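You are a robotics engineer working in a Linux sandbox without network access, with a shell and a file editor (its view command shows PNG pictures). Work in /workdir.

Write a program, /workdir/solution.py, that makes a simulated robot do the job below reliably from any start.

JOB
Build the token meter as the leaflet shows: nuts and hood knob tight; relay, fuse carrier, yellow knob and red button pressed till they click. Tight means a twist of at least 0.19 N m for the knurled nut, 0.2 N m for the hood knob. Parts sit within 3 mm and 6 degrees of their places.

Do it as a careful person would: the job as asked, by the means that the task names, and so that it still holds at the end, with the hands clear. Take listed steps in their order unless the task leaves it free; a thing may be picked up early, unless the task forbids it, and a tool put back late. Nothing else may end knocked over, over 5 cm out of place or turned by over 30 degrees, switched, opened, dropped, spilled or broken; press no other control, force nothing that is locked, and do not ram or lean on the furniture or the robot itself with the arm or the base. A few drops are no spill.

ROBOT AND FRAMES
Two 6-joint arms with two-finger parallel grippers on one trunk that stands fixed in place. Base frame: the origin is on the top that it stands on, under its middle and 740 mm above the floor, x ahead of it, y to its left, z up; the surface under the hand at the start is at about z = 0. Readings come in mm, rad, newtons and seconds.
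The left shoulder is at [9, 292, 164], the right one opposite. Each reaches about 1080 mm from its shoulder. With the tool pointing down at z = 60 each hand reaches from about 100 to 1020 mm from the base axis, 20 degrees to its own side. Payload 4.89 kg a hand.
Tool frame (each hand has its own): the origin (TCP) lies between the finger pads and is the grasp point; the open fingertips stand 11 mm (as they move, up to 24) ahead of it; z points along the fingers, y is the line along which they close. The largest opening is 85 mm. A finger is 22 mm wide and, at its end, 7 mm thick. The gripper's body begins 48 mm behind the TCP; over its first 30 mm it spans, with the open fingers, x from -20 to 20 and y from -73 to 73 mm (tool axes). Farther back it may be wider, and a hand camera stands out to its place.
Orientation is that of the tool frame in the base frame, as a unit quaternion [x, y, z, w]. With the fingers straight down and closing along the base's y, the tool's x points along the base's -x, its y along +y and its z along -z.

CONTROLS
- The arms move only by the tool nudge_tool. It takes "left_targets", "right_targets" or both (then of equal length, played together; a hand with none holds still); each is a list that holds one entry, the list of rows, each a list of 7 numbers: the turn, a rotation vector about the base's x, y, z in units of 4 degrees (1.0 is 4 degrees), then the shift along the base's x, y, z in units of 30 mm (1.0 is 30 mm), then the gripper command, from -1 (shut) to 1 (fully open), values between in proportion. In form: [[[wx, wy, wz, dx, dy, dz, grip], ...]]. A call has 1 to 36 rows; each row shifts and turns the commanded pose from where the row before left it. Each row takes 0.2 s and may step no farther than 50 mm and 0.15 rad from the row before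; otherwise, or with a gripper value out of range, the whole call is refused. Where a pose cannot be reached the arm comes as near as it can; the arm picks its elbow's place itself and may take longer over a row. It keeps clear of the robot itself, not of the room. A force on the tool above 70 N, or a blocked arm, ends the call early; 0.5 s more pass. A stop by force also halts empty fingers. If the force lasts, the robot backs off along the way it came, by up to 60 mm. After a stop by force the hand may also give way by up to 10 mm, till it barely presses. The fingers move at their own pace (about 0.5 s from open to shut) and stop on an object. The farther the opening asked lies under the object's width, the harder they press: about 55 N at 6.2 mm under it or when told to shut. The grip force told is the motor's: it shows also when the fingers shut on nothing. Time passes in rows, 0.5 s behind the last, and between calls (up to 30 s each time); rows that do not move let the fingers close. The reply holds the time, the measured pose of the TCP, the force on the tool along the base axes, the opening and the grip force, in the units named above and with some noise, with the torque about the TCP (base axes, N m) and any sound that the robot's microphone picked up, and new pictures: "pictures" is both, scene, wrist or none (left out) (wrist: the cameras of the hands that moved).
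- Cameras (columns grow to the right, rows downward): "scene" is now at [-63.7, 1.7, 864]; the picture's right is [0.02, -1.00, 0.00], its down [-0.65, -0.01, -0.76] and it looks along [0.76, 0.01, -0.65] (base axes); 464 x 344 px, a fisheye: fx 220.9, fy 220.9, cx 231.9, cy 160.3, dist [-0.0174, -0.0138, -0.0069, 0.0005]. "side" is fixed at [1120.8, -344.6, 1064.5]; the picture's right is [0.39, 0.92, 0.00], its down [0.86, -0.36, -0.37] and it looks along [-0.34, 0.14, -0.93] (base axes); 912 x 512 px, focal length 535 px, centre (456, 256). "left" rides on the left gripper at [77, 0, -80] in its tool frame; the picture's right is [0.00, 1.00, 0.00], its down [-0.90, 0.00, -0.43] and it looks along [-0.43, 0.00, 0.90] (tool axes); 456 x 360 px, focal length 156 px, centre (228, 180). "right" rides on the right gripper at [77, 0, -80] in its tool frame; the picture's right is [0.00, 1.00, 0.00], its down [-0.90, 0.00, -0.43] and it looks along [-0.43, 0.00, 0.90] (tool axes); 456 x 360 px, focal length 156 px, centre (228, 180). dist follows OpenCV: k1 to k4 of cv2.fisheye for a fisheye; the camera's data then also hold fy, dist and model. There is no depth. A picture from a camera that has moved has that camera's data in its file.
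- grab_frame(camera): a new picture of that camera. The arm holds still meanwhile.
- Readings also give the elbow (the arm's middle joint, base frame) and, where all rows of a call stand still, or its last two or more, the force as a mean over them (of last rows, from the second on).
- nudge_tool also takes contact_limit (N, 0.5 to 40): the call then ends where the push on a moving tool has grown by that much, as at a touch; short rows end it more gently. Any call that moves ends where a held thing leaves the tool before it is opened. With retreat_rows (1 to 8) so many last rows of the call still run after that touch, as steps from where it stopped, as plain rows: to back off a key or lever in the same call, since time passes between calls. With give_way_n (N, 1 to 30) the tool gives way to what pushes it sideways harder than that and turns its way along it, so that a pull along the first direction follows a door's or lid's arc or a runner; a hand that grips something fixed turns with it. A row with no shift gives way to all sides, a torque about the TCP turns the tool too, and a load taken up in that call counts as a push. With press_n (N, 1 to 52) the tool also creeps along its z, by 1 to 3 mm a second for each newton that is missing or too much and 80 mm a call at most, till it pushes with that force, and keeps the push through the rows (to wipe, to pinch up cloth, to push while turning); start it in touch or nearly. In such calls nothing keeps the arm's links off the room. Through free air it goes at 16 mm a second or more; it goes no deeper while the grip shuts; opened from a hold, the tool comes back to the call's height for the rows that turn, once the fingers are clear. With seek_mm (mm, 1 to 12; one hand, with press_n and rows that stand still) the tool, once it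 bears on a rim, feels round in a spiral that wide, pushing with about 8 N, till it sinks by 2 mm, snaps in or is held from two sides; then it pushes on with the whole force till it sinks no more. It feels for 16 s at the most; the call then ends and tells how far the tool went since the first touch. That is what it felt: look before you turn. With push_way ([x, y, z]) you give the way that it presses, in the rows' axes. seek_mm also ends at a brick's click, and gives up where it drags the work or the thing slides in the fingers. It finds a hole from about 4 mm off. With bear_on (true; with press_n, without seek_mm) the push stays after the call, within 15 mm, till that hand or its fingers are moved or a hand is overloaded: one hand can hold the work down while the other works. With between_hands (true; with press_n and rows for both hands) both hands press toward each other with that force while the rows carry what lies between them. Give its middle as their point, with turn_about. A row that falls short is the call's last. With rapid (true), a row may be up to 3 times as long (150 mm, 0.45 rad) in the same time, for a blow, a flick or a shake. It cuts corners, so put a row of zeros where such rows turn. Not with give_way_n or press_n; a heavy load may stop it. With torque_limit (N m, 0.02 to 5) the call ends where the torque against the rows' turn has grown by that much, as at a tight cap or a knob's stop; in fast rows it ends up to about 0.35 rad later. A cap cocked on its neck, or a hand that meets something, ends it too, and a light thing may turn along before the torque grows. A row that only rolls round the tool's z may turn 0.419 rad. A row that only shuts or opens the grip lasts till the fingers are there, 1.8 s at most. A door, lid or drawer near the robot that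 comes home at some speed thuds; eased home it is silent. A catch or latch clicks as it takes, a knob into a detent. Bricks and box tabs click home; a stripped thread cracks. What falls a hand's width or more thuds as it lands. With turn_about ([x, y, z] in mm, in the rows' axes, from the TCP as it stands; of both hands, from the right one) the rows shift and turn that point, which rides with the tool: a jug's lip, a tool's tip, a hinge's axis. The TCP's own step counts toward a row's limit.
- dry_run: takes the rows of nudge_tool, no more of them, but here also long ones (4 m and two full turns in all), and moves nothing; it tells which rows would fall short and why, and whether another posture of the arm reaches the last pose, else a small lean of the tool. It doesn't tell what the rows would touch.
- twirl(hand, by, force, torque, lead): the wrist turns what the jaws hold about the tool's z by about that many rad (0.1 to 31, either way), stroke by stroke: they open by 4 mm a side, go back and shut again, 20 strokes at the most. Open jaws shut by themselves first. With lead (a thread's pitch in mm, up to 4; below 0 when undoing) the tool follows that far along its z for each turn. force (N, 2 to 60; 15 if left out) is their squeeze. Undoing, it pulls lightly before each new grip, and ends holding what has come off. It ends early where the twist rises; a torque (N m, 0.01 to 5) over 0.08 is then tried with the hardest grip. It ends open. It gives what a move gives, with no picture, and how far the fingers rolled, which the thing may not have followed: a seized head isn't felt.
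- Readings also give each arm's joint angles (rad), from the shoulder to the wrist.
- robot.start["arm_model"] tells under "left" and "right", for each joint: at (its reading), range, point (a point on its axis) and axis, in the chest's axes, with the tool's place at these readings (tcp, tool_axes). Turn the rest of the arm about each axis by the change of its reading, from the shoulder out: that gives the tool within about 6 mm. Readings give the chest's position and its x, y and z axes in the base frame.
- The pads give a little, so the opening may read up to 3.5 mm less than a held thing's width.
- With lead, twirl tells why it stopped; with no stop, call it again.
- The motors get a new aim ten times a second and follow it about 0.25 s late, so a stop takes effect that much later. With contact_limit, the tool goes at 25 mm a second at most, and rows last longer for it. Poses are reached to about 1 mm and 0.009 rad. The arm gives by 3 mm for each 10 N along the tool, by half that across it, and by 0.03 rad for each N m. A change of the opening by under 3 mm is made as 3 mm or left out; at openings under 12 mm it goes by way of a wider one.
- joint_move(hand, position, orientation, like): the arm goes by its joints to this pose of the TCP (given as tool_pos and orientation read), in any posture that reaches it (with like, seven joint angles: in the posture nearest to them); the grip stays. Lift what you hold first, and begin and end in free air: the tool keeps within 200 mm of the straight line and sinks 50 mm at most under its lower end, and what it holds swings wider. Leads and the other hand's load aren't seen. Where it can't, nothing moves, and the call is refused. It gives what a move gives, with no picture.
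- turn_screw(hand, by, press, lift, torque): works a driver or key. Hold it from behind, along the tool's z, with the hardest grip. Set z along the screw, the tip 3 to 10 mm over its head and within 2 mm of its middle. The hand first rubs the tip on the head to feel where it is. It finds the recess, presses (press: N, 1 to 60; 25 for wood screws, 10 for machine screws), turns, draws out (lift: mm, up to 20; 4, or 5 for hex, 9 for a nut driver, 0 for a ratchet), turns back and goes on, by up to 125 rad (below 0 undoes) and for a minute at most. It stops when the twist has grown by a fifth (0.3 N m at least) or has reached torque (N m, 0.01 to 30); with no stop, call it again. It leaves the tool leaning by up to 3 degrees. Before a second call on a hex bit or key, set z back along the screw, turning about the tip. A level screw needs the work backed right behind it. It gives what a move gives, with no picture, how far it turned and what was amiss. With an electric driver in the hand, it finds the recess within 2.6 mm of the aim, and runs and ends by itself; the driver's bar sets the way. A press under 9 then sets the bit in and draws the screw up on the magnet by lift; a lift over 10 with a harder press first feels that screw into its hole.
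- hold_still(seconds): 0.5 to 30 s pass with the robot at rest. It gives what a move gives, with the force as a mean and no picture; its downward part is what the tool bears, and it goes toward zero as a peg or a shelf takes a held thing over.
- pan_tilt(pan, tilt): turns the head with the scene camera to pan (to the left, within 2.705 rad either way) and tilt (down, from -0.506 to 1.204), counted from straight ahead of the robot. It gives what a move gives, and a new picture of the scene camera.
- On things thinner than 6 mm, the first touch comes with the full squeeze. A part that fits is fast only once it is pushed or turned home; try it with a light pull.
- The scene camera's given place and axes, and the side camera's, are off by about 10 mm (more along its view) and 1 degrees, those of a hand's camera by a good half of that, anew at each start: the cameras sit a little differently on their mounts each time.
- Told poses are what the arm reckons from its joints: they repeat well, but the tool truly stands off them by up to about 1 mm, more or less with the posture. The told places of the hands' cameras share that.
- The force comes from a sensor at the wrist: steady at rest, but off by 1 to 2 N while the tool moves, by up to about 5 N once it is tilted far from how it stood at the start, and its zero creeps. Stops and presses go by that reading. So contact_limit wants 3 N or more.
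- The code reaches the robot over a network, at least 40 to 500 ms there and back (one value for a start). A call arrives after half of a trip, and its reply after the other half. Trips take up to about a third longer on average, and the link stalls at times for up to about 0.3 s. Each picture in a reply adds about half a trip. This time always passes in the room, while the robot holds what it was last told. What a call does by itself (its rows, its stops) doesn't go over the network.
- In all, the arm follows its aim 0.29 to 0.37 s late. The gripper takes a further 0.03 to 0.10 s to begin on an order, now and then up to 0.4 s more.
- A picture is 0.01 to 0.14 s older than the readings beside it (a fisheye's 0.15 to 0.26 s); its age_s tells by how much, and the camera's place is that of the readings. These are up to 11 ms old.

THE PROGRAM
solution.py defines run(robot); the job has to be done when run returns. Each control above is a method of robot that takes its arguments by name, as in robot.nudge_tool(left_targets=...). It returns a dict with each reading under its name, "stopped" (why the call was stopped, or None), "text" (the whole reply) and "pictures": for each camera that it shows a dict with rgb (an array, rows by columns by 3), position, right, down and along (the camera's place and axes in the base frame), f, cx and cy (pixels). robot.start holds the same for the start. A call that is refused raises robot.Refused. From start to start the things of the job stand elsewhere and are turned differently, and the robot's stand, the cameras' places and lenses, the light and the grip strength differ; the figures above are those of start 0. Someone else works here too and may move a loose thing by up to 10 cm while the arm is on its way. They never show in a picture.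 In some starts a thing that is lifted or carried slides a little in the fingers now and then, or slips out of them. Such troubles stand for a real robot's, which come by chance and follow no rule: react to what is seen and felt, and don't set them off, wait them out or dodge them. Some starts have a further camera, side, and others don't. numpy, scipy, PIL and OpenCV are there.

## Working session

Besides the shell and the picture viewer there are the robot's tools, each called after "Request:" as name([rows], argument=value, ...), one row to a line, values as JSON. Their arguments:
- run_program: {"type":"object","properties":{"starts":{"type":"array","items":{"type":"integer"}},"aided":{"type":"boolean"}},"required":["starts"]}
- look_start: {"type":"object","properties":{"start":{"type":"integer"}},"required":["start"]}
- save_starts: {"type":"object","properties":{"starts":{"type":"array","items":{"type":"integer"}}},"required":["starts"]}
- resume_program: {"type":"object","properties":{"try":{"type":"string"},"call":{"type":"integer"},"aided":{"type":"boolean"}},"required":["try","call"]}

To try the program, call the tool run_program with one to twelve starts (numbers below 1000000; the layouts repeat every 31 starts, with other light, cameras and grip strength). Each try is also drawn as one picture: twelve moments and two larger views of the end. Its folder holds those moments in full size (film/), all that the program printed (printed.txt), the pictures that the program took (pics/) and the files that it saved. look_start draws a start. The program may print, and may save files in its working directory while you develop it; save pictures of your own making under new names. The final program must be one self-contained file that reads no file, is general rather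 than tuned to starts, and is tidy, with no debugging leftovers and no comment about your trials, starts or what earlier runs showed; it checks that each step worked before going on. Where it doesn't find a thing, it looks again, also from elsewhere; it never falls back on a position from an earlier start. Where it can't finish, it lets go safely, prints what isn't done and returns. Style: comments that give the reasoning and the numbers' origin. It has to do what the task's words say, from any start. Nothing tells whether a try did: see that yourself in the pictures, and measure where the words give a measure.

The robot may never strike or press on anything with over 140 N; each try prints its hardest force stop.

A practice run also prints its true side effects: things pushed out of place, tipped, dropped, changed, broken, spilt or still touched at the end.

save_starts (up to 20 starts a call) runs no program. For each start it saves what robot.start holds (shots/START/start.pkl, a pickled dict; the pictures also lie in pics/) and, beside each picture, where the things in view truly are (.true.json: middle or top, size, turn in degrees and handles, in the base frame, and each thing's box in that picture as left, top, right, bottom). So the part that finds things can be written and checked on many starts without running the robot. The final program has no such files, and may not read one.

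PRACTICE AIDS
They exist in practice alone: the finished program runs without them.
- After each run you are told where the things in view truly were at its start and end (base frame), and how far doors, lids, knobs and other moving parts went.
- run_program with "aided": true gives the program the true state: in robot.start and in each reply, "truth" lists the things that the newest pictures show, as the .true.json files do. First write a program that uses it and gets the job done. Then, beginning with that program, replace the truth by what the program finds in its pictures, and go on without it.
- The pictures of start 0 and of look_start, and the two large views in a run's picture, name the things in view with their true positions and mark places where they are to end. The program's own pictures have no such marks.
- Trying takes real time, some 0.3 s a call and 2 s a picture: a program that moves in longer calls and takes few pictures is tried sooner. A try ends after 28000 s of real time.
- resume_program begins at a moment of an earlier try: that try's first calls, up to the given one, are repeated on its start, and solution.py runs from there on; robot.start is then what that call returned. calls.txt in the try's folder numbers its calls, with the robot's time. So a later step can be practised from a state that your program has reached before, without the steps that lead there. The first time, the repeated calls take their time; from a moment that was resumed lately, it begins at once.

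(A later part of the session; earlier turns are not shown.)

View /workdir/pics/m.png

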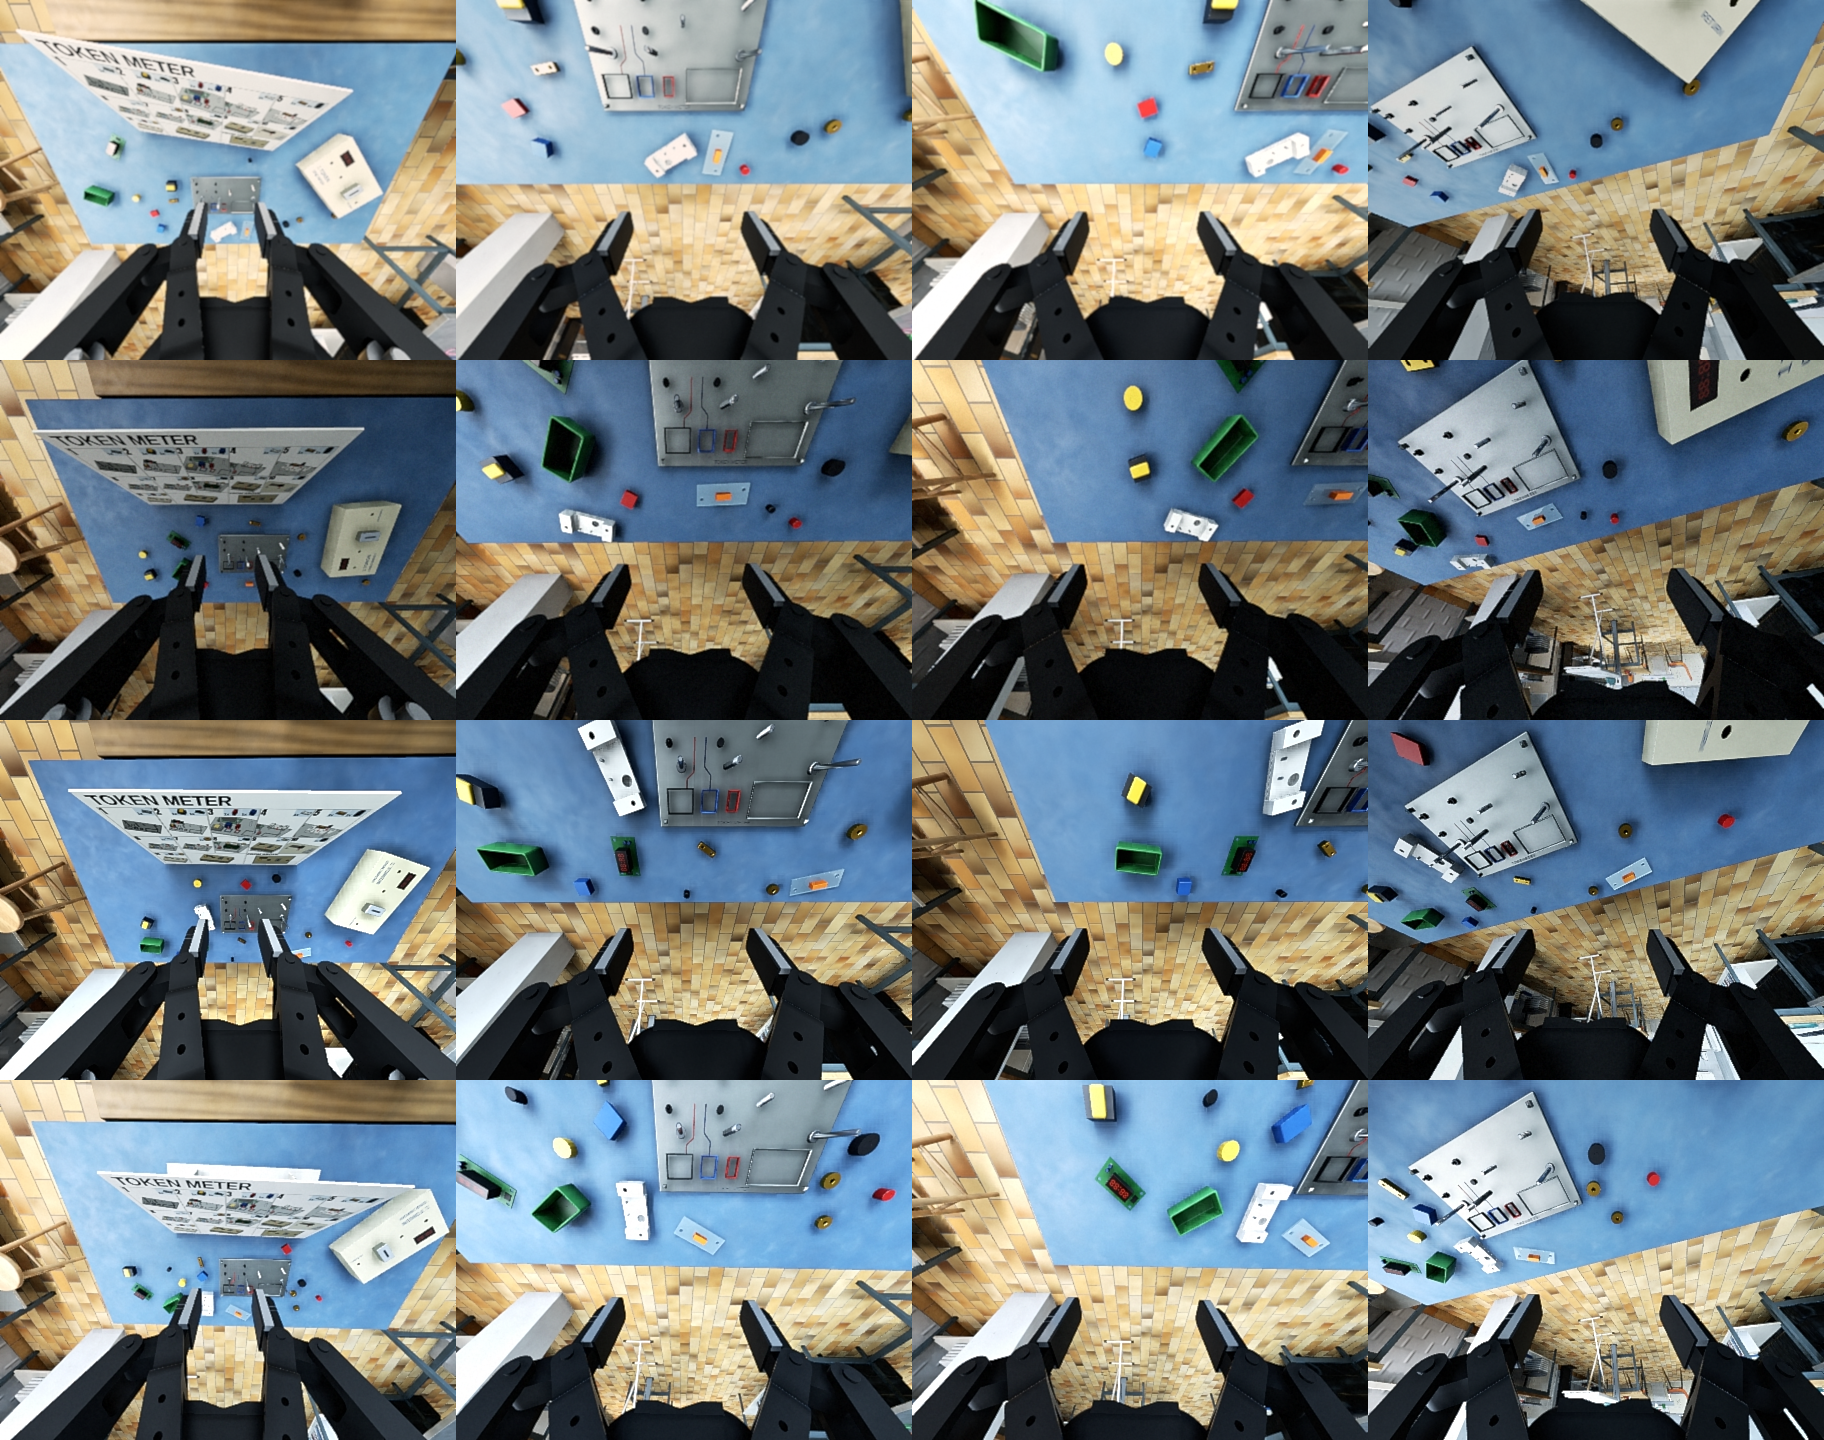

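```bash
cd /workdir && wc -l src/*.py dev/*.py
```

```text
   87 src/m1_geometry.py
  191 src/m2_parts.py
  180 src/m4_planning.py
  188 src/m5_grasps.py
   64 src/m6_hand.py
   36 dev/ba.py
   42 dev/base.py
   20 dev/cam.py
   24 dev/crops.py
   56 dev/dimfit.py
   14 dev/e1.py
   24 dev/e2.py
   66 dev/e3.py
   29 dev/e4.py
   58 dev/e5.py
   36 dev/e6.py
   25 dev/e7.py
   19 dev/f_fing.py
   43 dev/f_parts.py
   24 dev/f_plate.py
   12 dev/f_plate2.py
   59 dev/kin.py
   17 dev/lib.py
    8 dev/mkworld.py
   17 dev/mont.py
   25 dev/plates.py
   22 dev/r1.py
    6 dev/t1.py
   19 dev/t2.py
   25 dev/t3.py
    6 dev/truth.py
  108 dev/vis0.py
 1550 total
```

```bash
cd /workdir && cat src/m1_geometry.py src/m2_parts.py
```

```text
"""Builds the token meter in the leaflet's order, guided by the hand cameras and the wrist forces.

Lengths are in mm, angles in degrees, forces in N. A pose is a 4 x 4 matrix.
"""
import itertools
import math
from dataclasses import dataclass, field

import cv2
import numpy as np
from scipy.spatial.transform import Rotation


class Trouble(Exception):
    """A step did not work out. The message says what was seen or felt."""


# ---------------------------------------------------------------- geometry

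def pose(position=(0, 0, 0), axes=np.eye(3)):
    T = np.eye(4)
    T[:3, :3], T[:3, 3] = axes, position
    return T


def turn(axis, angle):
    return pose(axes=Rotation.from_euler(axis, angle, degrees=True).as_matrix())


def shift(x=0.0, y=0.0, z=0.0):
    return pose((x, y, z))


def flat(x, y, yaw=0.0, z=0.0):
    return shift(x, y, z) @ turn('z', yaw)


def nudged(T, step):
    """T shifted along its own axes by step[:3] and turned about them by step[3:]."""
    return T @ pose(step[:3], Rotation.from_rotvec(np.radians(step[3:])).as_matrix())


def inv(T):
    return np.linalg.inv(T)


def apply(T, points):
    return np.asarray(points, float) @ T[:3, :3].T + T[:3, 3]


def unit(v):
    return v / np.maximum(np.linalg.norm(v, axis=-1, keepdims=True), 1e-9)


def yaw_of(T):
    return math.degrees(math.atan2(T[1, 0], T[0, 0]))


def apart(A, B):
    """Distance and angle between two poses."""
    return (np.linalg.norm(A[:3, 3] - B[:3, 3]),
            math.degrees(Rotation.from_matrix(A[:3, :3].T @ B[:3, :3]).magnitude()))


def box(x, y, size_x, size_y, z0, z1):
    """An upright box, as its lowest and its highest corner."""
    return (x - size_x / 2, y - size_y / 2, z0, x + size_x / 2, y + size_y / 2, z1)


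def loop(x, y, size_x, size_y, z):
    """The four sides of a level rectangle."""
    corners = [(x + i * size_x / 2, y + j * size_y / 2, z)
               for i, j in ((-1, -1), (1, -1), (1, 1), (-1, 1))]
    return [(corners[k - 1], corners[k]) for k in range(4)]


def box_lines(b):
    outline = ((b[0] + b[3]) / 2, (b[1] + b[4]) / 2, b[3] - b[0], b[4] - b[1])
    low, high = loop(*outline, b[2]), loop(*outline, b[5])
    return low + high + [(a[0], c[0]) for a, c in zip(low, high)]


def walls(x, y, size_x, size_y, thick, z0, z1):
    """The four boxes that make an open frame."""
    dx, dy = (size_x - thick) / 2, (size_y - thick) / 2
    return ([box(x + s * dx, y, thick, size_y, z0, z1) for s in (-1, 1)]
            + [box(x, y + s * dy, size_x, thick, z0, z1) for s in (-1, 1)])


# ---------------------------------------------------------------- the parts

class Shape:
    """What a camera can see of a thing.

    boxes and upright rods (x, y, radius, z0, z1) are solids with sharp edges; fill are boxes that
    only hide; lines and level rings (x, y, radius, z) are further edges.
    """

    def __init__(self, boxes=(), rods=(), lines=(), rings=(), fill=()):
        self.boxes = np.array([*boxes, *fill], float).reshape(-1, 6)
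        self.rods = np.array(rods, float).reshape(-1, 5)
        self.lines = np.array([*(line for b in boxes for line in box_lines(b)), *lines], float)
        self.rings = [*rings, *((x, y, r, z) for x, y, r, *ends in rods for z in ends)]

    def edges(self, eye, spacing):
        """Points along the edges as seen from eye, and the edges' directions there."""
        lines = list(self.lines)
        for x, y, r, *ends in self.rods:
            d = eye[:2] - (x, y)
            if np.hypot(*d) > 1.2 * r:
                for s in (-1, 1):
                    a = math.atan2(d[1], d[0]) + s * math.acos(r / np.hypot(*d))
                    lines.append(np.array([(x + r * math.cos(a), y + r * math.sin(a), z)
                                           for z in ends]))
        points, tangents = [], []
        for a, b in lines:
            count = round(np.linalg.norm(b - a) / spacing)
            points.append(np.linspace(a, b, count + 2)[1:-1])
            tangents.append(np.tile(unit(b - a), (count, 1)))
        for x, y, r, z in self.rings:
            a = np.linspace(0, 2 * np.pi, max(8, round(2 * np.pi * r / spacing)), endpoint=False)
            points.append(np.c_[x + r * np.cos(a), y + r * np.sin(a), 0 * a + z])
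            tangents.append(np.c_[-np.sin(a), np.cos(a), 0 * a])
        return np.vstack(points), np.vstack(tangents)

    def hides(self, eye, points, grow=-0.15):
        """Whether the solids, grown by that much, stand between the eye and each point."""
        rays = points - eye
        rays = np.where(np.abs(rays) < 1e-9, 1e-9, rays)[:, None]
        a, b = (self.boxes[:, :3] - grow - eye) / rays, (self.boxes[:, 3:] + grow - eye) / rays
        enter, leave = np.minimum(a, b).max(-1), np.maximum(a, b).min(-1)
        hidden = (np.maximum(enter, 0) < np.minimum(leave, 1)).any(-1)
        centres = self.rods[:, :2] - eye[:2]
        level = (rays[..., :2] ** 2).sum(-1)
        middle = (rays[..., :2] * centres).sum(-1) / level
        miss = ((centres ** 2).sum(-1) - (self.rods[:, 2] + grow) ** 2) / level
        half = np.sqrt(np.maximum(middle ** 2 - miss, 0))
        a, b = ((self.rods[:, k] + s * grow - eye[2]) / rays[..., 2] for k, s in ((3, -1), (4, 1)))
        enter = np.maximum(middle - half, np.minimum(a, b))
        leave = np.minimum(middle + half, np.maximum(a, b))
        return hidden | (np.maximum(enter, 0) < np.minimum(leave, 1)).any(-1)


@dataclass(frozen=True)
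class Grip:
    """Fingers that close along an axis of the part, with their tips so high above its foot."""
    axis: str
    width: float
    tips: float
    x: float = 0.0
    y: float = 0.0


@dataclass(eq=False)
class Kind:
    """A kind of part. Its frame lies in the middle of its foot, as it stands in the meter."""
    name: str
    size: tuple
    shape: Shape
    grips: tuple = ()       # the first one leaves room for the fingers inside the meter
    turns: tuple = (0, 180)  # yaws at which it is the same
    bulk: list = None       # boxes to keep clear of

    def __post_init__(self):
        self.bulk = self.bulk or [box(0, 0, *self.size[:2], 0, self.size[2])]


def block(name, size, tips):
    """A plug-in block with a lead-in bevel round its foot."""
    x, y, z = size
    lines = loop(0, 0, x - 2.4, y - 2.4, 0)
    return Kind(name, size, Shape([box(0, 0, x, y, 1.2, z)], lines=lines),
                (Grip('x', x, tips), Grip('y', y, tips)))


def knob(name, width, height, tips, bore=None):
    rings = [(0, 0, bore / 2, z) for z in (0, height)] if bore else []
    return Kind(name, (width, width, height), Shape(rods=[(0, 0, width / 2, 0, height)], rings=rings),
                (Grip('y', width, tips),), ROUND)


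ROUND = tuple(range(0, 360, 15))
STUDS = ((15, 30), (95, 46))
SHAFT, POST, ROD = (-88, 0), (-25, 0), (100, -3)
RIMS = ((-90, -42, 40.4, 34.4), (-45, -42, 24.2, 30.2), (-8, -42, 16.2, 28.2))
STANDOFFS = ((-104, 56), (-36, 56), (-104, 24), (-36, 24))

PLATE = Kind('back plate', (248, 158, 8), Shape(
    [box(0, 0, 248, 158, 0, 8)]
    + [box(i * 115.3, j * 70.2, 5.6, 5.6, 8, 19.6) for i in (-1, 1) for j in (-1, 1)],
    [(*at, 4.15, 8, 16) for at in STANDOFFS] + [(*at, 1.8, 16, 22.5) for at in STANDOFFS[:3]]
    + [(*at, 3, 8, 48) for at in STUDS]
    + [(*SHAFT, 6.6, 8, 16), (*SHAFT, 3, 16, 84), (*POST, 3.7, 8, 64), (*POST, 3, 64, 82),
       (*ROD, 6.2, 8, 14), (*ROD, 3, 14, 84)],
    [line for x, y, a, b in RIMS
     for line in box_lines(box(x, y, a, b, 8, 16)) + loop(x, y, a - 3, b - 3, 16)],
    fill=[wall for rim in RIMS for wall in walls(*rim, 1.5, 8, 16)]),
    turns=(0,),
    bulk=[box(0, 0, 248, 158, 0, 24), *(box(*at, 8, 8, 0, 50) for at in STUDS),
          *(box(*at, 8, 8, 0, 86) for at in (SHAFT, POST, ROD))])

TRANSFORMER = Kind('transformer', (36, 30, 32), Shape(
    [box(0, 0, 36, 30, 0, 26)], lines=loop(0, 0, 18, 29.5, 32),
    fill=[box(0, 0, 18, 29.5, 26, 31.5)]), (Grip('x', 36, 11), Grip('y', 30, 14)))
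BOARD = Kind('timer board', (80, 44, 26), Shape(
    [box(0, 0, 80, 44, 0, 2), box(0, 0, 41, 21, 2, 26), box(-31.3, 0, 9, 14, 2, 4)],
    [(31, -5, 2.5, 2, 11), (31, -13, 2.5, 2, 11)],
    rings=[(x + 70, y - 40, 2.8, 2) for x, y in STANDOFFS[:3]]),
    (Grip('x', 41, 13), Grip('y', 21, 10)), (0,),
    [box(0, 0, 80, 44, 0, 3), box(0, 0, 41, 21, 0, 26), box(31, -9, 5, 13, 0, 11)])
RELAY = block('relay', (20, 26, 32), 19)
FUSE = block('fuse carrier', (12, 24, 30), 16)
TRACK = Kind('token track', (100, 42, 24), Shape(
    [box(0, 0, 60, 42, 0, 12), box(-40, 0, 20, 42, 0, 24), box(40, 0, 20, 42, 0, 24)],
    [(-18, -12, 2, 12, 19), (4, -12, 2, 12, 19)],
    rings=[(-40, -8, 3.5, 24), (40, 8, 3.5, 24), (12, 9, 7.5, 12)]),
    (Grip('y', 42, 2), Grip('x', 20, 14, 40), Grip('x', 20, 14, -40)), (0,),
    [box(0, 0, 100, 42, 0, 12), box(-40, 0, 20, 42, 0, 24), box(40, 0, 20, 42, 0, 24)])
MAGNET = knob('magnet', 14, 18, 8.5)
RAIL = Kind('gauge rail', (36, 12, 11), Shape(
    [box(0, 0, 36, 12, 0, 11)], rings=[(x, 0, 2.4, 11) for x in (-11, 11)]),
    (Grip('y', 12, 2), Grip('x', 36, 2)))
COVER = Kind('track cover', (100, 42, 18), Shape(
    [box(0, 0, 28, 12, 4, 18)], lines=loop(0, 0, 100, 42, 4),
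    rings=[(-40, -8, 3.5, 4), (40, 8, 3.5, 4)]),
    (Grip('y', 12, 6), Grip('x', 28, 6)), bulk=[box(0, 0, 100, 42, 0, 4), box(0, 0, 28, 12, 0, 18)])
NUT = knob('knurled nut', 24.4, 15, 8, bore=6.8)
CUP = Kind('cash cup', (80, 44, 40), Shape(
    lines=loop(0, 0, 80, 44, 0) + loop(0, 0, 80, 44, 40) + loop(0, 0, 76, 40, 40),
    fill=walls(0, 0, 80, 44, 2, 0, 40)),
    (Grip('y', 44, 15), Grip('y', 44, 26), Grip('x', 80, 24)))
HOOD = Kind('hood', (244, 154, 81), Shape(
    [box(0, 0, 244, 154, 0, 61), box(36, 0, 28, 54, 61, 81)],
    lines=loop(-70, 40, 50, 28, 61) + loop(36, 0, 4.8, 29.5, 81),
    rings=[(*at, 4.5, 61) for at in (SHAFT, POST, ROD)]),
    (Grip('x', 28, 63, 36),), (0,), [box(0, 0, 244, 154, 0, 61), box(36, 0, 28, 54, 0, 81)])
HOOD_KNOB = knob('hood knob', 26.6, 18, 5)
BUTTON = knob('red button', 18, 18, 5)
MINUTES_KNOB = knob('yellow knob', 24.4, 18, 5)

# The leaflet's frame lies under the middle of its lower edge, with x toward the reader. It is an
# A3 board that leans back by 30 degrees on a foot.
LEAFLET_BOARD = shift(z=8) @ turn('y', -30)


@dataclass(eq=False)
class Thing:
    kind: Kind
    pose: np.ndarray
    fitted: bool = False


@dataclass
class Step:
    """A part, its place in the plate's frame, and how far above that it first meets its seat."""
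    kind: Kind
    place: np.ndarray
    entry: float
    finish: str = 'set'


STEPS = [
    Step(TRANSFORMER, shift(-90, -42, 8), 8),
    Step(BOARD, shift(-70, 40, 16), 8),
    Step(RELAY, shift(-45, -42, 8), 8, 'click'),
    Step(FUSE, shift(-8, -42, 8), 8, 'click'),
    Step(TRACK, shift(55, 38, 8), 42),
    Step(MAGNET, shift(67, 47, 14), 6),
    Step(RAIL, shift(48, 26, 20), 8),
    Step(COVER, shift(55, 38, 32), 18),
    Step(NUT, shift(*STUDS[0], 36), 14, 'screw'),
    Step(NUT, shift(*STUDS[1], 36), 14, 'screw'),
    Step(CUP, shift(62, -42, 8), 6),
    Step(HOOD, shift(0, 0, 8), 20),
    Step(HOOD_KNOB, shift(*POST, 69), 15, 'screw'),
    Step(BUTTON, shift(*ROD, 72), 14, 'click'),
    Step(MINUTES_KNOB, shift(*SHAFT, 72), 14, 'click'),
]
```

```bash
cd /workdir && cat src/m4_planning.py src/m5_grasps.py src/m6_hand.py
```

```text
# ---------------------------------------------------------------- reach and clearance

DOWN = turn('y', 180)   # fingers straight down, camera on the robot's side
CLEAR = 3.0             # least room between the hand and a thing that it is not to touch


def fingertip(gap):
    """How far the tips stand ahead of the TCP: they swing on links, 11 mm open, 24 mm shut."""
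    return math.sqrt(57.5 ** 2 - (gap / 2 - 5.5) ** 2) - 33


def finger_boxes(gap):
    """The pad with its narrower end, its backing and the link behind it, in the tool frame."""
    g, t = gap / 2, fingertip(gap)
    return [b for s in (-1, 1) for b in (box(0, s * (g + 3.5), 22, 7, t - 38, t - 3),
                                         box(0, s * (g + 3.5), 16, 7, t - 3, t),
                                         box(0, s * (g + 10.5), 16, 7, t - 38, t - 7),
                                         box(0, s * (g + 16), 27, 32, t - 58, t - 38))]


# The gripper's body, its neck and the camera, each with some 3 mm to spare.
HAND_BOXES = [box(0, 0, 44, 150, -100, -47), box(0, 0, 120, 90, -160, -77),
              box(70, 0, 66, 48, -121, -79)]


def arm_posture(side, tools):
    """Solves the arm for a stack of tool poses.

    Returns its links as (start, end, radius), the wrist's roll and the slack to its nearest limit.
    The lengths and side offsets are those of robot.start['arm_model'].
    """
    inward = 1.0 if side == 'right' else -1.0
    base = np.array([60.0, -420.0 * inward, 164.0])
    x, z, tcp = tools[:, :3, 0], tools[:, :3, 2], tools[:, :3, 3]
    wrist = tcp - 242 * z
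    d = wrist - base
    radius = np.hypot(d[:, 0], d[:, 1])
    swing = np.arctan2(d[:, 1], d[:, 0]) - inward * np.arcsin(134 / np.maximum(radius, 134))
    ahead = np.c_[np.cos(swing), np.sin(swing), 0 * swing]
    across = np.c_[-np.sin(swing), np.cos(swing), 0 * swing]
    axis = unit(np.cross(z, across))
    knuckle = wrist - 100 * axis
    out, up = ((knuckle - base) * ahead).sum(1), knuckle[:, 2] - base[2]
    span = np.hypot(out, up)
    bend = np.arccos(np.clip((span ** 2 + 425 ** 2 - 392 ** 2) / (2 * 425 * span), -1, 1))
    rise = (np.arctan2(up, out) + bend)[:, None]
    elbow = base + 425 * (np.cos(rise) * ahead + np.sin(rise) * (0, 0, 1))
    roll = np.degrees(np.arctan2(-(x * np.cross(z, axis)).sum(1), -(x * axis).sum(1)))
    # Near full stretch (817) the elbow drops fast, and the wrist rolls 175 degrees at most.
    slack = np.minimum(np.minimum(span - 250, 812 - span), 2 * (172 - np.abs(roll)))
    n = inward * across
    links = [(base + 138 * n, elbow + 138 * n, 78), (elbow + 10 * n, elbow + 150 * n, 76),
             (elbow + 7 * n, knuckle - 127 * n, 44), (knuckle - 135 * n, knuckle, 50),
             (knuckle - 15 * axis, wrist, 50), (wrist - 15 * z, tcp - 140 * z, 48)]
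    return links, roll, slack


class Solids:
    """Boxes in any pose, gathered from (pose, boxes) pairs."""

    def __init__(self, groups):
        boxes = [(T, np.array(b, float)) for T, group in groups for b in group]
        self.centres = np.array([apply(T, (b[:3] + b[3:]) / 2) for T, b in boxes])
        self.axes = np.array([T[:3, :3] for T, _ in boxes])
        self.halves = np.array([(b[3:] - b[:3]) / 2 for _, b in boxes])

    def lowest(self, frames):
        """The lowest height of these boxes as they ride on each of the frames."""
        up = frames[:, 2, :3]
        hang = (np.abs(up @ self.axes) * self.halves[:, None]).sum(-1)
        return (self.centres @ up.T - hang).min(0) + frames[:, 2, 3]

    def distance_to_points(self, points):
        local = (points.reshape(-1, 3) - self.centres[:, None]) @ self.axes
        outside = np.maximum(np.abs(local) - self.halves[:, None], 0)
        return np.sqrt((outside ** 2).sum(-1).min(0)).reshape(points.shape[:-1])

    def distance_to_solids(self, others, frames):
        """A lower bound on the distance to the others, as they ride on each of the frames."""
        least = np.full(len(frames), np.inf)
        for centre, axes, half in zip(others.centres, others.axes, others.halves):
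            at, axes = frames[:, :3, :3] @ centre + frames[:, :3, 3], frames[:, :3, :3] @ axes
            d = self.centres - at[:, None]
            mixed = np.abs(axes.transpose(0, 2, 1)[:, None] @ self.axes)
            there = np.abs(d @ axes) - half - np.einsum('nbij,bj->nbi', mixed, self.halves)
            here = np.abs(np.einsum('nbi,bij->nbj', d, self.axes)) - self.halves - half @ mixed
            gaps = [(np.maximum(side, 0) ** 2).sum(-1) for side in (there, here)]
            least = np.minimum(least, np.sqrt(np.maximum(*gaps).min(1)))
        return least


def clearance(side, tools, gap, room, load=()):
    """Room left round the arm, the hand and its load at each tool pose; below 0 out of reach."""
    tools = np.reshape(tools, (-1, 4, 4))
    links, _, least = arm_posture(side, tools)
    reaches = least > 0
    if reaches.any():
        hand = Solids([(np.eye(4), finger_boxes(gap) + HAND_BOXES), *load])
        # The fingertips and the load may come right down to the mat.
        free = np.minimum(room.distance_to_solids(hand, tools[reaches]),
                          hand.lowest(tools[reaches]) + 3 * CLEAR)
        for start, end, radius in links:
            count = 16 if np.linalg.norm(end[0] - start[0]) > 200 else 4
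            points = np.linspace(start[reaches], end[reaches], count)
            distance = np.minimum(room.distance_to_points(points), points[..., 2] + 20)
            free = np.minimum(free, distance.min(0) - radius)
        least[reaches] = np.minimum(least[reaches], free)
    return least


def to_chart(side, tool):
    """A tool pose as position, lean and yaw, with the yaw counted on through the wrist's range.

    A straight line in these six numbers never winds the wrist past its stop.
    """
    z = tool[:3, 2]
    lean = unit(np.array([z[1], -z[0], 0.0])) * math.acos(np.clip(-z[2], -1, 1))
    yaw = yaw_of(pose(axes=Rotation.from_rotvec(-lean).as_matrix()) @ tool @ DOWN)
    rough = -arm_posture(side, tool[None])[1][0]
    return np.r_[tool[:3, 3], np.degrees(lean[:2]), rough + (yaw - rough + 180) % 360 - 180]


def from_chart(points):
    lean = Rotation.from_rotvec(np.radians(np.c_[points[:, 3:5], np.zeros(len(points))]))
    tools = np.tile(np.eye(4), (len(points), 1, 1))
    tools[:, :3, :3] = (lean * Rotation.from_euler('z', points[:, 5:], degrees=True)).as_matrix()
    tools[:, :3, 3] = points[:, :3]
    return tools @ DOWN


def steps_between(a, b, stride, twist):
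    """Even steps from a to b on the chart, without a itself."""
    count = max(np.linalg.norm((b - a)[:3]) / stride, np.linalg.norm((b - a)[3:]) / twist, 1)
    return np.linspace(a, b, math.ceil(count) + 1)[1:]


def route(side, start, goal, gap, room, load=()):
    """Corners on the chart of a free way from start to goal, or None.

    The wanted room grows with the distance from either end, so the hand leaves and arrives
    closely but travels well above everything.
    """
    a, b = to_chart(side, start), to_chart(side, goal)
    at_ends = np.clip(clearance(side, [start, goal], gap, room, load) - 1, 0, CLEAR)

    def is_free(corners, wanted):
        for p, q in zip(corners, corners[1:]):
            points = steps_between(p, q, 12, 4)
            way = [np.linalg.norm(points - end, axis=1) for end in (a, b)]
            need = np.minimum(np.minimum(*(c + 0.12 * w for c, w in zip(at_ends, way))), wanted)
            if (clearance(side, from_chart(points), gap, room, load) < need).any():
                return False
        return True

    def raised(p, z):
        return np.r_[p[:2], max(p[2], z), p[3:]]

    def drawn_in(p, z):
        return raised(p, z) - (0.4 * max(z - p[2], 0), 0, 0, 0, 0, 0)

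    def candidates():
        if np.linalg.norm((a - b)[:2]) < 60 or min(a[2], b[2]) > 150:
            yield [a, b]
        for z in (160, 200, 130, 250, 310):
            yield [a, raised(a, z), raised(b, z), b]
            yield [a, drawn_in(a, z), drawn_in(b, z), b]
        random = np.random.default_rng(0)
        for _ in range(150):
            p, q = (end + random.normal((0, 0, 50, 0, 0, 0), (25, 25, 30, 6, 6, 10))
                    for end in (a, b))
            middle = random.normal(raised((a + b) / 2, 220), (60, 60, 50, 10, 10, 25))
            yield [a, p, middle, q, b]

    for wanted in (20, 2 * CLEAR):
        for corners in candidates():
            if is_free(corners, wanted):
                return corners
    return None


# ---------------------------------------------------------------- choosing grasps

SIDES = ('right', 'left')
LEANS = sorted(range(-55, 56, 5), key=abs)
PLAY = 10.0   # how much wider than a part the fingers open to pass it


@dataclass(eq=False)
class Grasp:
    """A hand's tool pose in the frame of the part that it holds."""
    side: str
    tool: np.ndarray
    width: float
    lean: float

    @property
    def gap(self):
        return min(self.width + PLAY, 85.0)

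    def load(self, kind):
        return [(inv(self.tool), kind.bulk)]


def tool_for(grip, yaw, lean):
    """The tool pose for a grip, leaning about the closing line so that the pads stay flat."""
    a = math.radians(abs(lean))
    # The pad's end has cut corners; this is how far they hang below a point 8 mm up the pad.
    hang = max(8 * math.cos(a) + 8 * math.sin(a), 5 * math.cos(a) + 11 * math.sin(a))
    return (flat(grip.x, grip.y, yaw + (90 if grip.axis == 'x' else 0), grip.tips + hang)
            @ turn('y', lean) @ DOWN @ shift(z=8 - fingertip(grip.width)))


def upright(T):
    return T[2, 2] > 0.7


def extent(kind, T):
    """The lowest and highest corner of the box round a part in the pose T."""
    x, y, z = kind.size
    corners = apply(T, list(itertools.product((-x / 2, x / 2), (-y / 2, y / 2), (0, z))))
    return corners.min(0), corners.max(0)


def resting(kind, T):
    """The part turned as in T, with its middle over the origin and its underside at z = 0."""
    low, high = extent(kind, T)
    return shift(*(-(low + high)[:2] / 2), -low[2]) @ T


def stance(kind, T):
    """Splits a resting part's pose into a level frame under its middle and the pose in that."""
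    level_axis = T[:3, 0] if abs(T[2, 2]) > 0.7 else T[:3, 2]
    heading = turn('z', math.degrees(math.atan2(level_axis[1], level_axis[0])))
    rest = resting(kind, inv(heading) @ T)
    return T @ inv(rest), rest


def grasps_on(kind, rest, leans, sides=SIDES, grips=None):
    """Grasps from above on a part that rests so, the most upright first."""
    yaws = (0, 180)
    if upright(rest):
        grips = grips or kind.grips
    else:
        x, y, z = 2 * extent(kind, rest)[1] * (1, 1, 0.5)
        grips = grips or [Grip(axis, width, max(2, z - 16)) for axis, width in (('y', y), ('x', x))]
    if kind.turns == ROUND and abs(rest[2, 2]) > 0.7:
        yaws = ROUND
    return [Grasp(side, inv(rest) @ tool_for(grip, yaw, lean), grip.width, lean)
            for lean in leans for side in sides for grip in grips for yaw in yaws
            if grip.width < 81]


def grasp_clearance(kind, grasp, poses, room):
    """For each pose of the part, the least room while the hand comes down to this grasp."""
    hand = Solids([(np.eye(4), finger_boxes(grasp.gap) + HAND_BOXES)])
    passes = Solids([(np.eye(4), kind.bulk)]).distance_to_solids(hand, grasp.tool[None])[0] > 0.5
    tools = np.reshape(poses, (-1, 4, 4)) @ grasp.tool
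    least = np.where(passes & (hand.lowest(tools) > 1), np.inf, -1)
    for height in (0, 20, 40):
        left = least > 0
        if left.any():
            there = clearance(grasp.side, shift(z=height) @ tools[left], grasp.gap, room)
            least[left] = np.minimum(least[left], there)
    return least


def workable(kind, grasp, poses, room, need=CLEAR):
    return grasp_clearance(kind, grasp, poses, room) > need


def fitting_choices(kind, place, room):
    """Grasps that can put a part in its place, each with the pose in which the part then ends."""
    # Only the hood has play enough to go on from a leaning hand, or from the far arm.
    grasps = (grasps_on(kind, np.eye(4), (0, -10, 10, -20, 20, -30, 30)) if kind is HOOD
              else grasps_on(kind, np.eye(4), (0,), ['right'], kind.grips[:1]))
    for grasp in grasps:
        if kind.turns == ROUND:
            ends = [place @ tool_for(kind.grips[0], 0, 0) @ inv(grasp.tool)]
        else:
            ends = [place @ turn('z', yaw) for yaw in kind.turns]
        for end in ends:
            tools = [shift(z=z) @ end @ grasp.tool for z in (0, 90)]
            if (clearance(grasp.side, tools, grasp.width, room) > 2 * CLEAR).all():
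                yield grasp, end
                break


def righting_choices(kind, rest, sides):
    """Grasps that lean by about 45 degrees, each with the rest a quarter turn nearer upright."""
    x, y, z = 2 * extent(kind, rest)[1] * (1, 1, 0.5)
    quarter = -90 if rest[0, 2] > 0.7 else 90
    after = resting(kind, turn('y', quarter) @ rest)
    # A little toward the end that comes up, so that the fingers end clear of the mat.
    grip = Grip('y', y, max(2, z / 2 - 10), math.copysign(x / 8, -quarter))
    for lean, side, (yaw, sign) in itertools.product((45, 52, 38), sides, ((0, 1), (180, -1))):
        tool = tool_for(grip, yaw, sign * math.copysign(lean, -quarter))
        if y + PLAY < 85:
            yield Grasp(side, inv(rest) @ tool, y, lean), after


def free_spots(kind, rest, room, near):
    """Poses in which the part would rest on open mat, the nearest first."""
    places = sorted(itertools.product(range(580, 960, 30), range(-640, 260, 30)),
                    key=lambda at: math.dist(at, near))
    spots = np.array([flat(x, y, yaw) for x, y in places for yaw in range(0, 360, 30)]) @ rest
    return spots[room.distance_to_solids(Solids([(np.eye(4), kind.bulk)]), spots) > 22]


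class Transfers:
    """Plans how a part gets to its place.

    A part that lies on its side, or where no fitting grasp reaches it, is first set down on a
    spot from which the rest can be done.
    """

    def __init__(self, thing, fits, room):
        self.kind, self.start, self.fits, self.room = thing.kind, thing.pose, fits, room
        self.near = (thing.pose[:2, 3] + 2 * fits[0][1][:2, 3]) / 3
        self.spots, self.destinations = {}, {}

    def moves(self, rest, leans, sides):
        """Grasps on the part as it rests, each with the rest in which it can set the part down."""
        plain = [(grasp, rest) for grasp in grasps_on(self.kind, rest, leans, sides)]
        return plain if upright(rest) else [*righting_choices(self.kind, rest, sides), *plain]

    def onward(self, rest, stops):
        """Grasps from which the part reaches its place with that many more stops on the mat."""
        if stops:
            return (grasp for grasp, after in self.moves(rest, (0, -20, 20), ['right'])
                    if self.destination(grasp, after, stops - 1) is not None)
        return (grasp for grasp, _ in self.fits if upright(rest))

    def destination(self, grasp, rest, stops):
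        """The nearest spot that this grasp can serve and an onward grasp can take from."""
        key = (grasp.side, grasp.tool.tobytes(), rest.tobytes(), stops)
        if key not in self.destinations:
            self.destinations[key] = next(self.handovers(grasp, rest, stops), None)
        return self.destinations[key]

    def handovers(self, grasp, rest, stops):
        if next(self.onward(rest, stops), None) is None:
            return
        if rest.tobytes() not in self.spots:
            self.spots[rest.tobytes()] = free_spots(self.kind, rest, self.room, self.near)
        spots = self.spots[rest.tobytes()]
        for chunk in np.array_split(spots, len(spots) // 200 + 1):
            # With room to spare, since the part will not end exactly on the spot.
            chunk = chunk[workable(self.kind, grasp, chunk, self.room, 2 * CLEAR)]
            for second in self.onward(rest, stops) if len(chunk) else ():
                yield from chunk[workable(self.kind, second, chunk, self.room, 3 * CLEAR)]

    def options(self):
        """Next transfers, the best first: a grasp, where it leads, and whether that is the place."""
        rest = stance(self.kind, self.start)[1]
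        for grasp, end in self.fits:
            if upright(rest) and workable(self.kind, grasp, self.start, self.room)[0]:
                yield grasp, end, True
        moves = self.moves(rest, LEANS, SIDES)
        room_left = [grasp_clearance(self.kind, grasp, self.start, self.room)[0]
                     for grasp, _ in moves]
        for needs in ((3 * CLEAR, CLEAR), (0.5,)):
            for stops, need in itertools.product(range(3), needs):
                for (grasp, after), left in zip(moves, room_left):
                    spot = self.destination(grasp, after, stops) if left > need else None
                    if spot is not None:
                        yield grasp, spot, False


# ---------------------------------------------------------------- one hand

class Hand:
    """Moves one arm and keeps its last readings."""

    def __init__(self, robot, side):
        self.robot, self.side = robot, side
        self.opening = 85.0
        self.mount = np.eye(4)   # how the camera truly sits, seen from where it is told to be
        self.load = []
        self.sounds = []
        self.read(robot.start, halted=True)

    def read(self, reply, halted=False):
        self.reply = reply
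        axes = Rotation.from_quat(reply[f'{self.side}_orientation']).as_matrix()
        self.tool = pose(reply[f'{self.side}_tool_pos'], axes)
        self.gap = reply[f'{self.side}_finger_gap']
        self.force = np.array(reply[f'{self.side}_ft_force'])
        if halted:
            self.aim = self.tool
        return reply

    def send(self, tools, **options):
        """Runs through the poses, one row each. Returns why it stopped early, or None."""
        tools = list(tools)
        while tools:
            rows, last = [], self.aim
            for tool in tools[:36]:
                spin = Rotation.from_matrix(tool[:3, :3] @ last[:3, :3].T).as_rotvec(degrees=True)
                step = tool[:3, 3] - last[:3, 3]
                rows.append([*(spin / 4).tolist(), *(step / 30).tolist(), self.opening / 42.5 - 1])
                last = tool
            tools = tools[36:]
            now = {key: value for key, value in options.items() if key != 'pictures' or not tools}
            reply = self.robot.nudge_tool(**{f'{self.side}_targets': [rows]}, **now)
            self.aim = last
            self.read(reply, halted=bool(reply['stopped']) or 'press_n' in options)
            if reply['stopped']:
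                return reply['stopped']
        return None

    def line(self, goal, stride=20, start=None):
        a = to_chart(self.side, self.aim if start is None else start)
        return list(from_chart(steps_between(a, to_chart(self.side, goal), stride, 6)))

    def move(self, goal, stride=20, **options):
        return self.send(self.line(goal, stride), **options)

    def travel(self, goal, room, **options):
        """Goes to the goal by a way that is clear of the room."""
        corners = route(self.side, self.aim, goal, max(self.gap, self.opening), room, self.load)
        if corners is None:
            raise Trouble(f'the {self.side} hand has no free way to {goal[:3, 3].round()}')
        tools = []
        for a, b in zip(corners, corners[1:]):
            # The arm follows 0.3 s late and would cut a corner at which the rows do not wait.
            leg = list(from_chart(steps_between(a, b, 25 if self.load else 35, 6)))
            tools += leg + leg[-1:]
        stopped = self.send(tools, **options)
        if stopped:
            raise Trouble(f'the {self.side} hand was stopped on its way: {stopped}')
```

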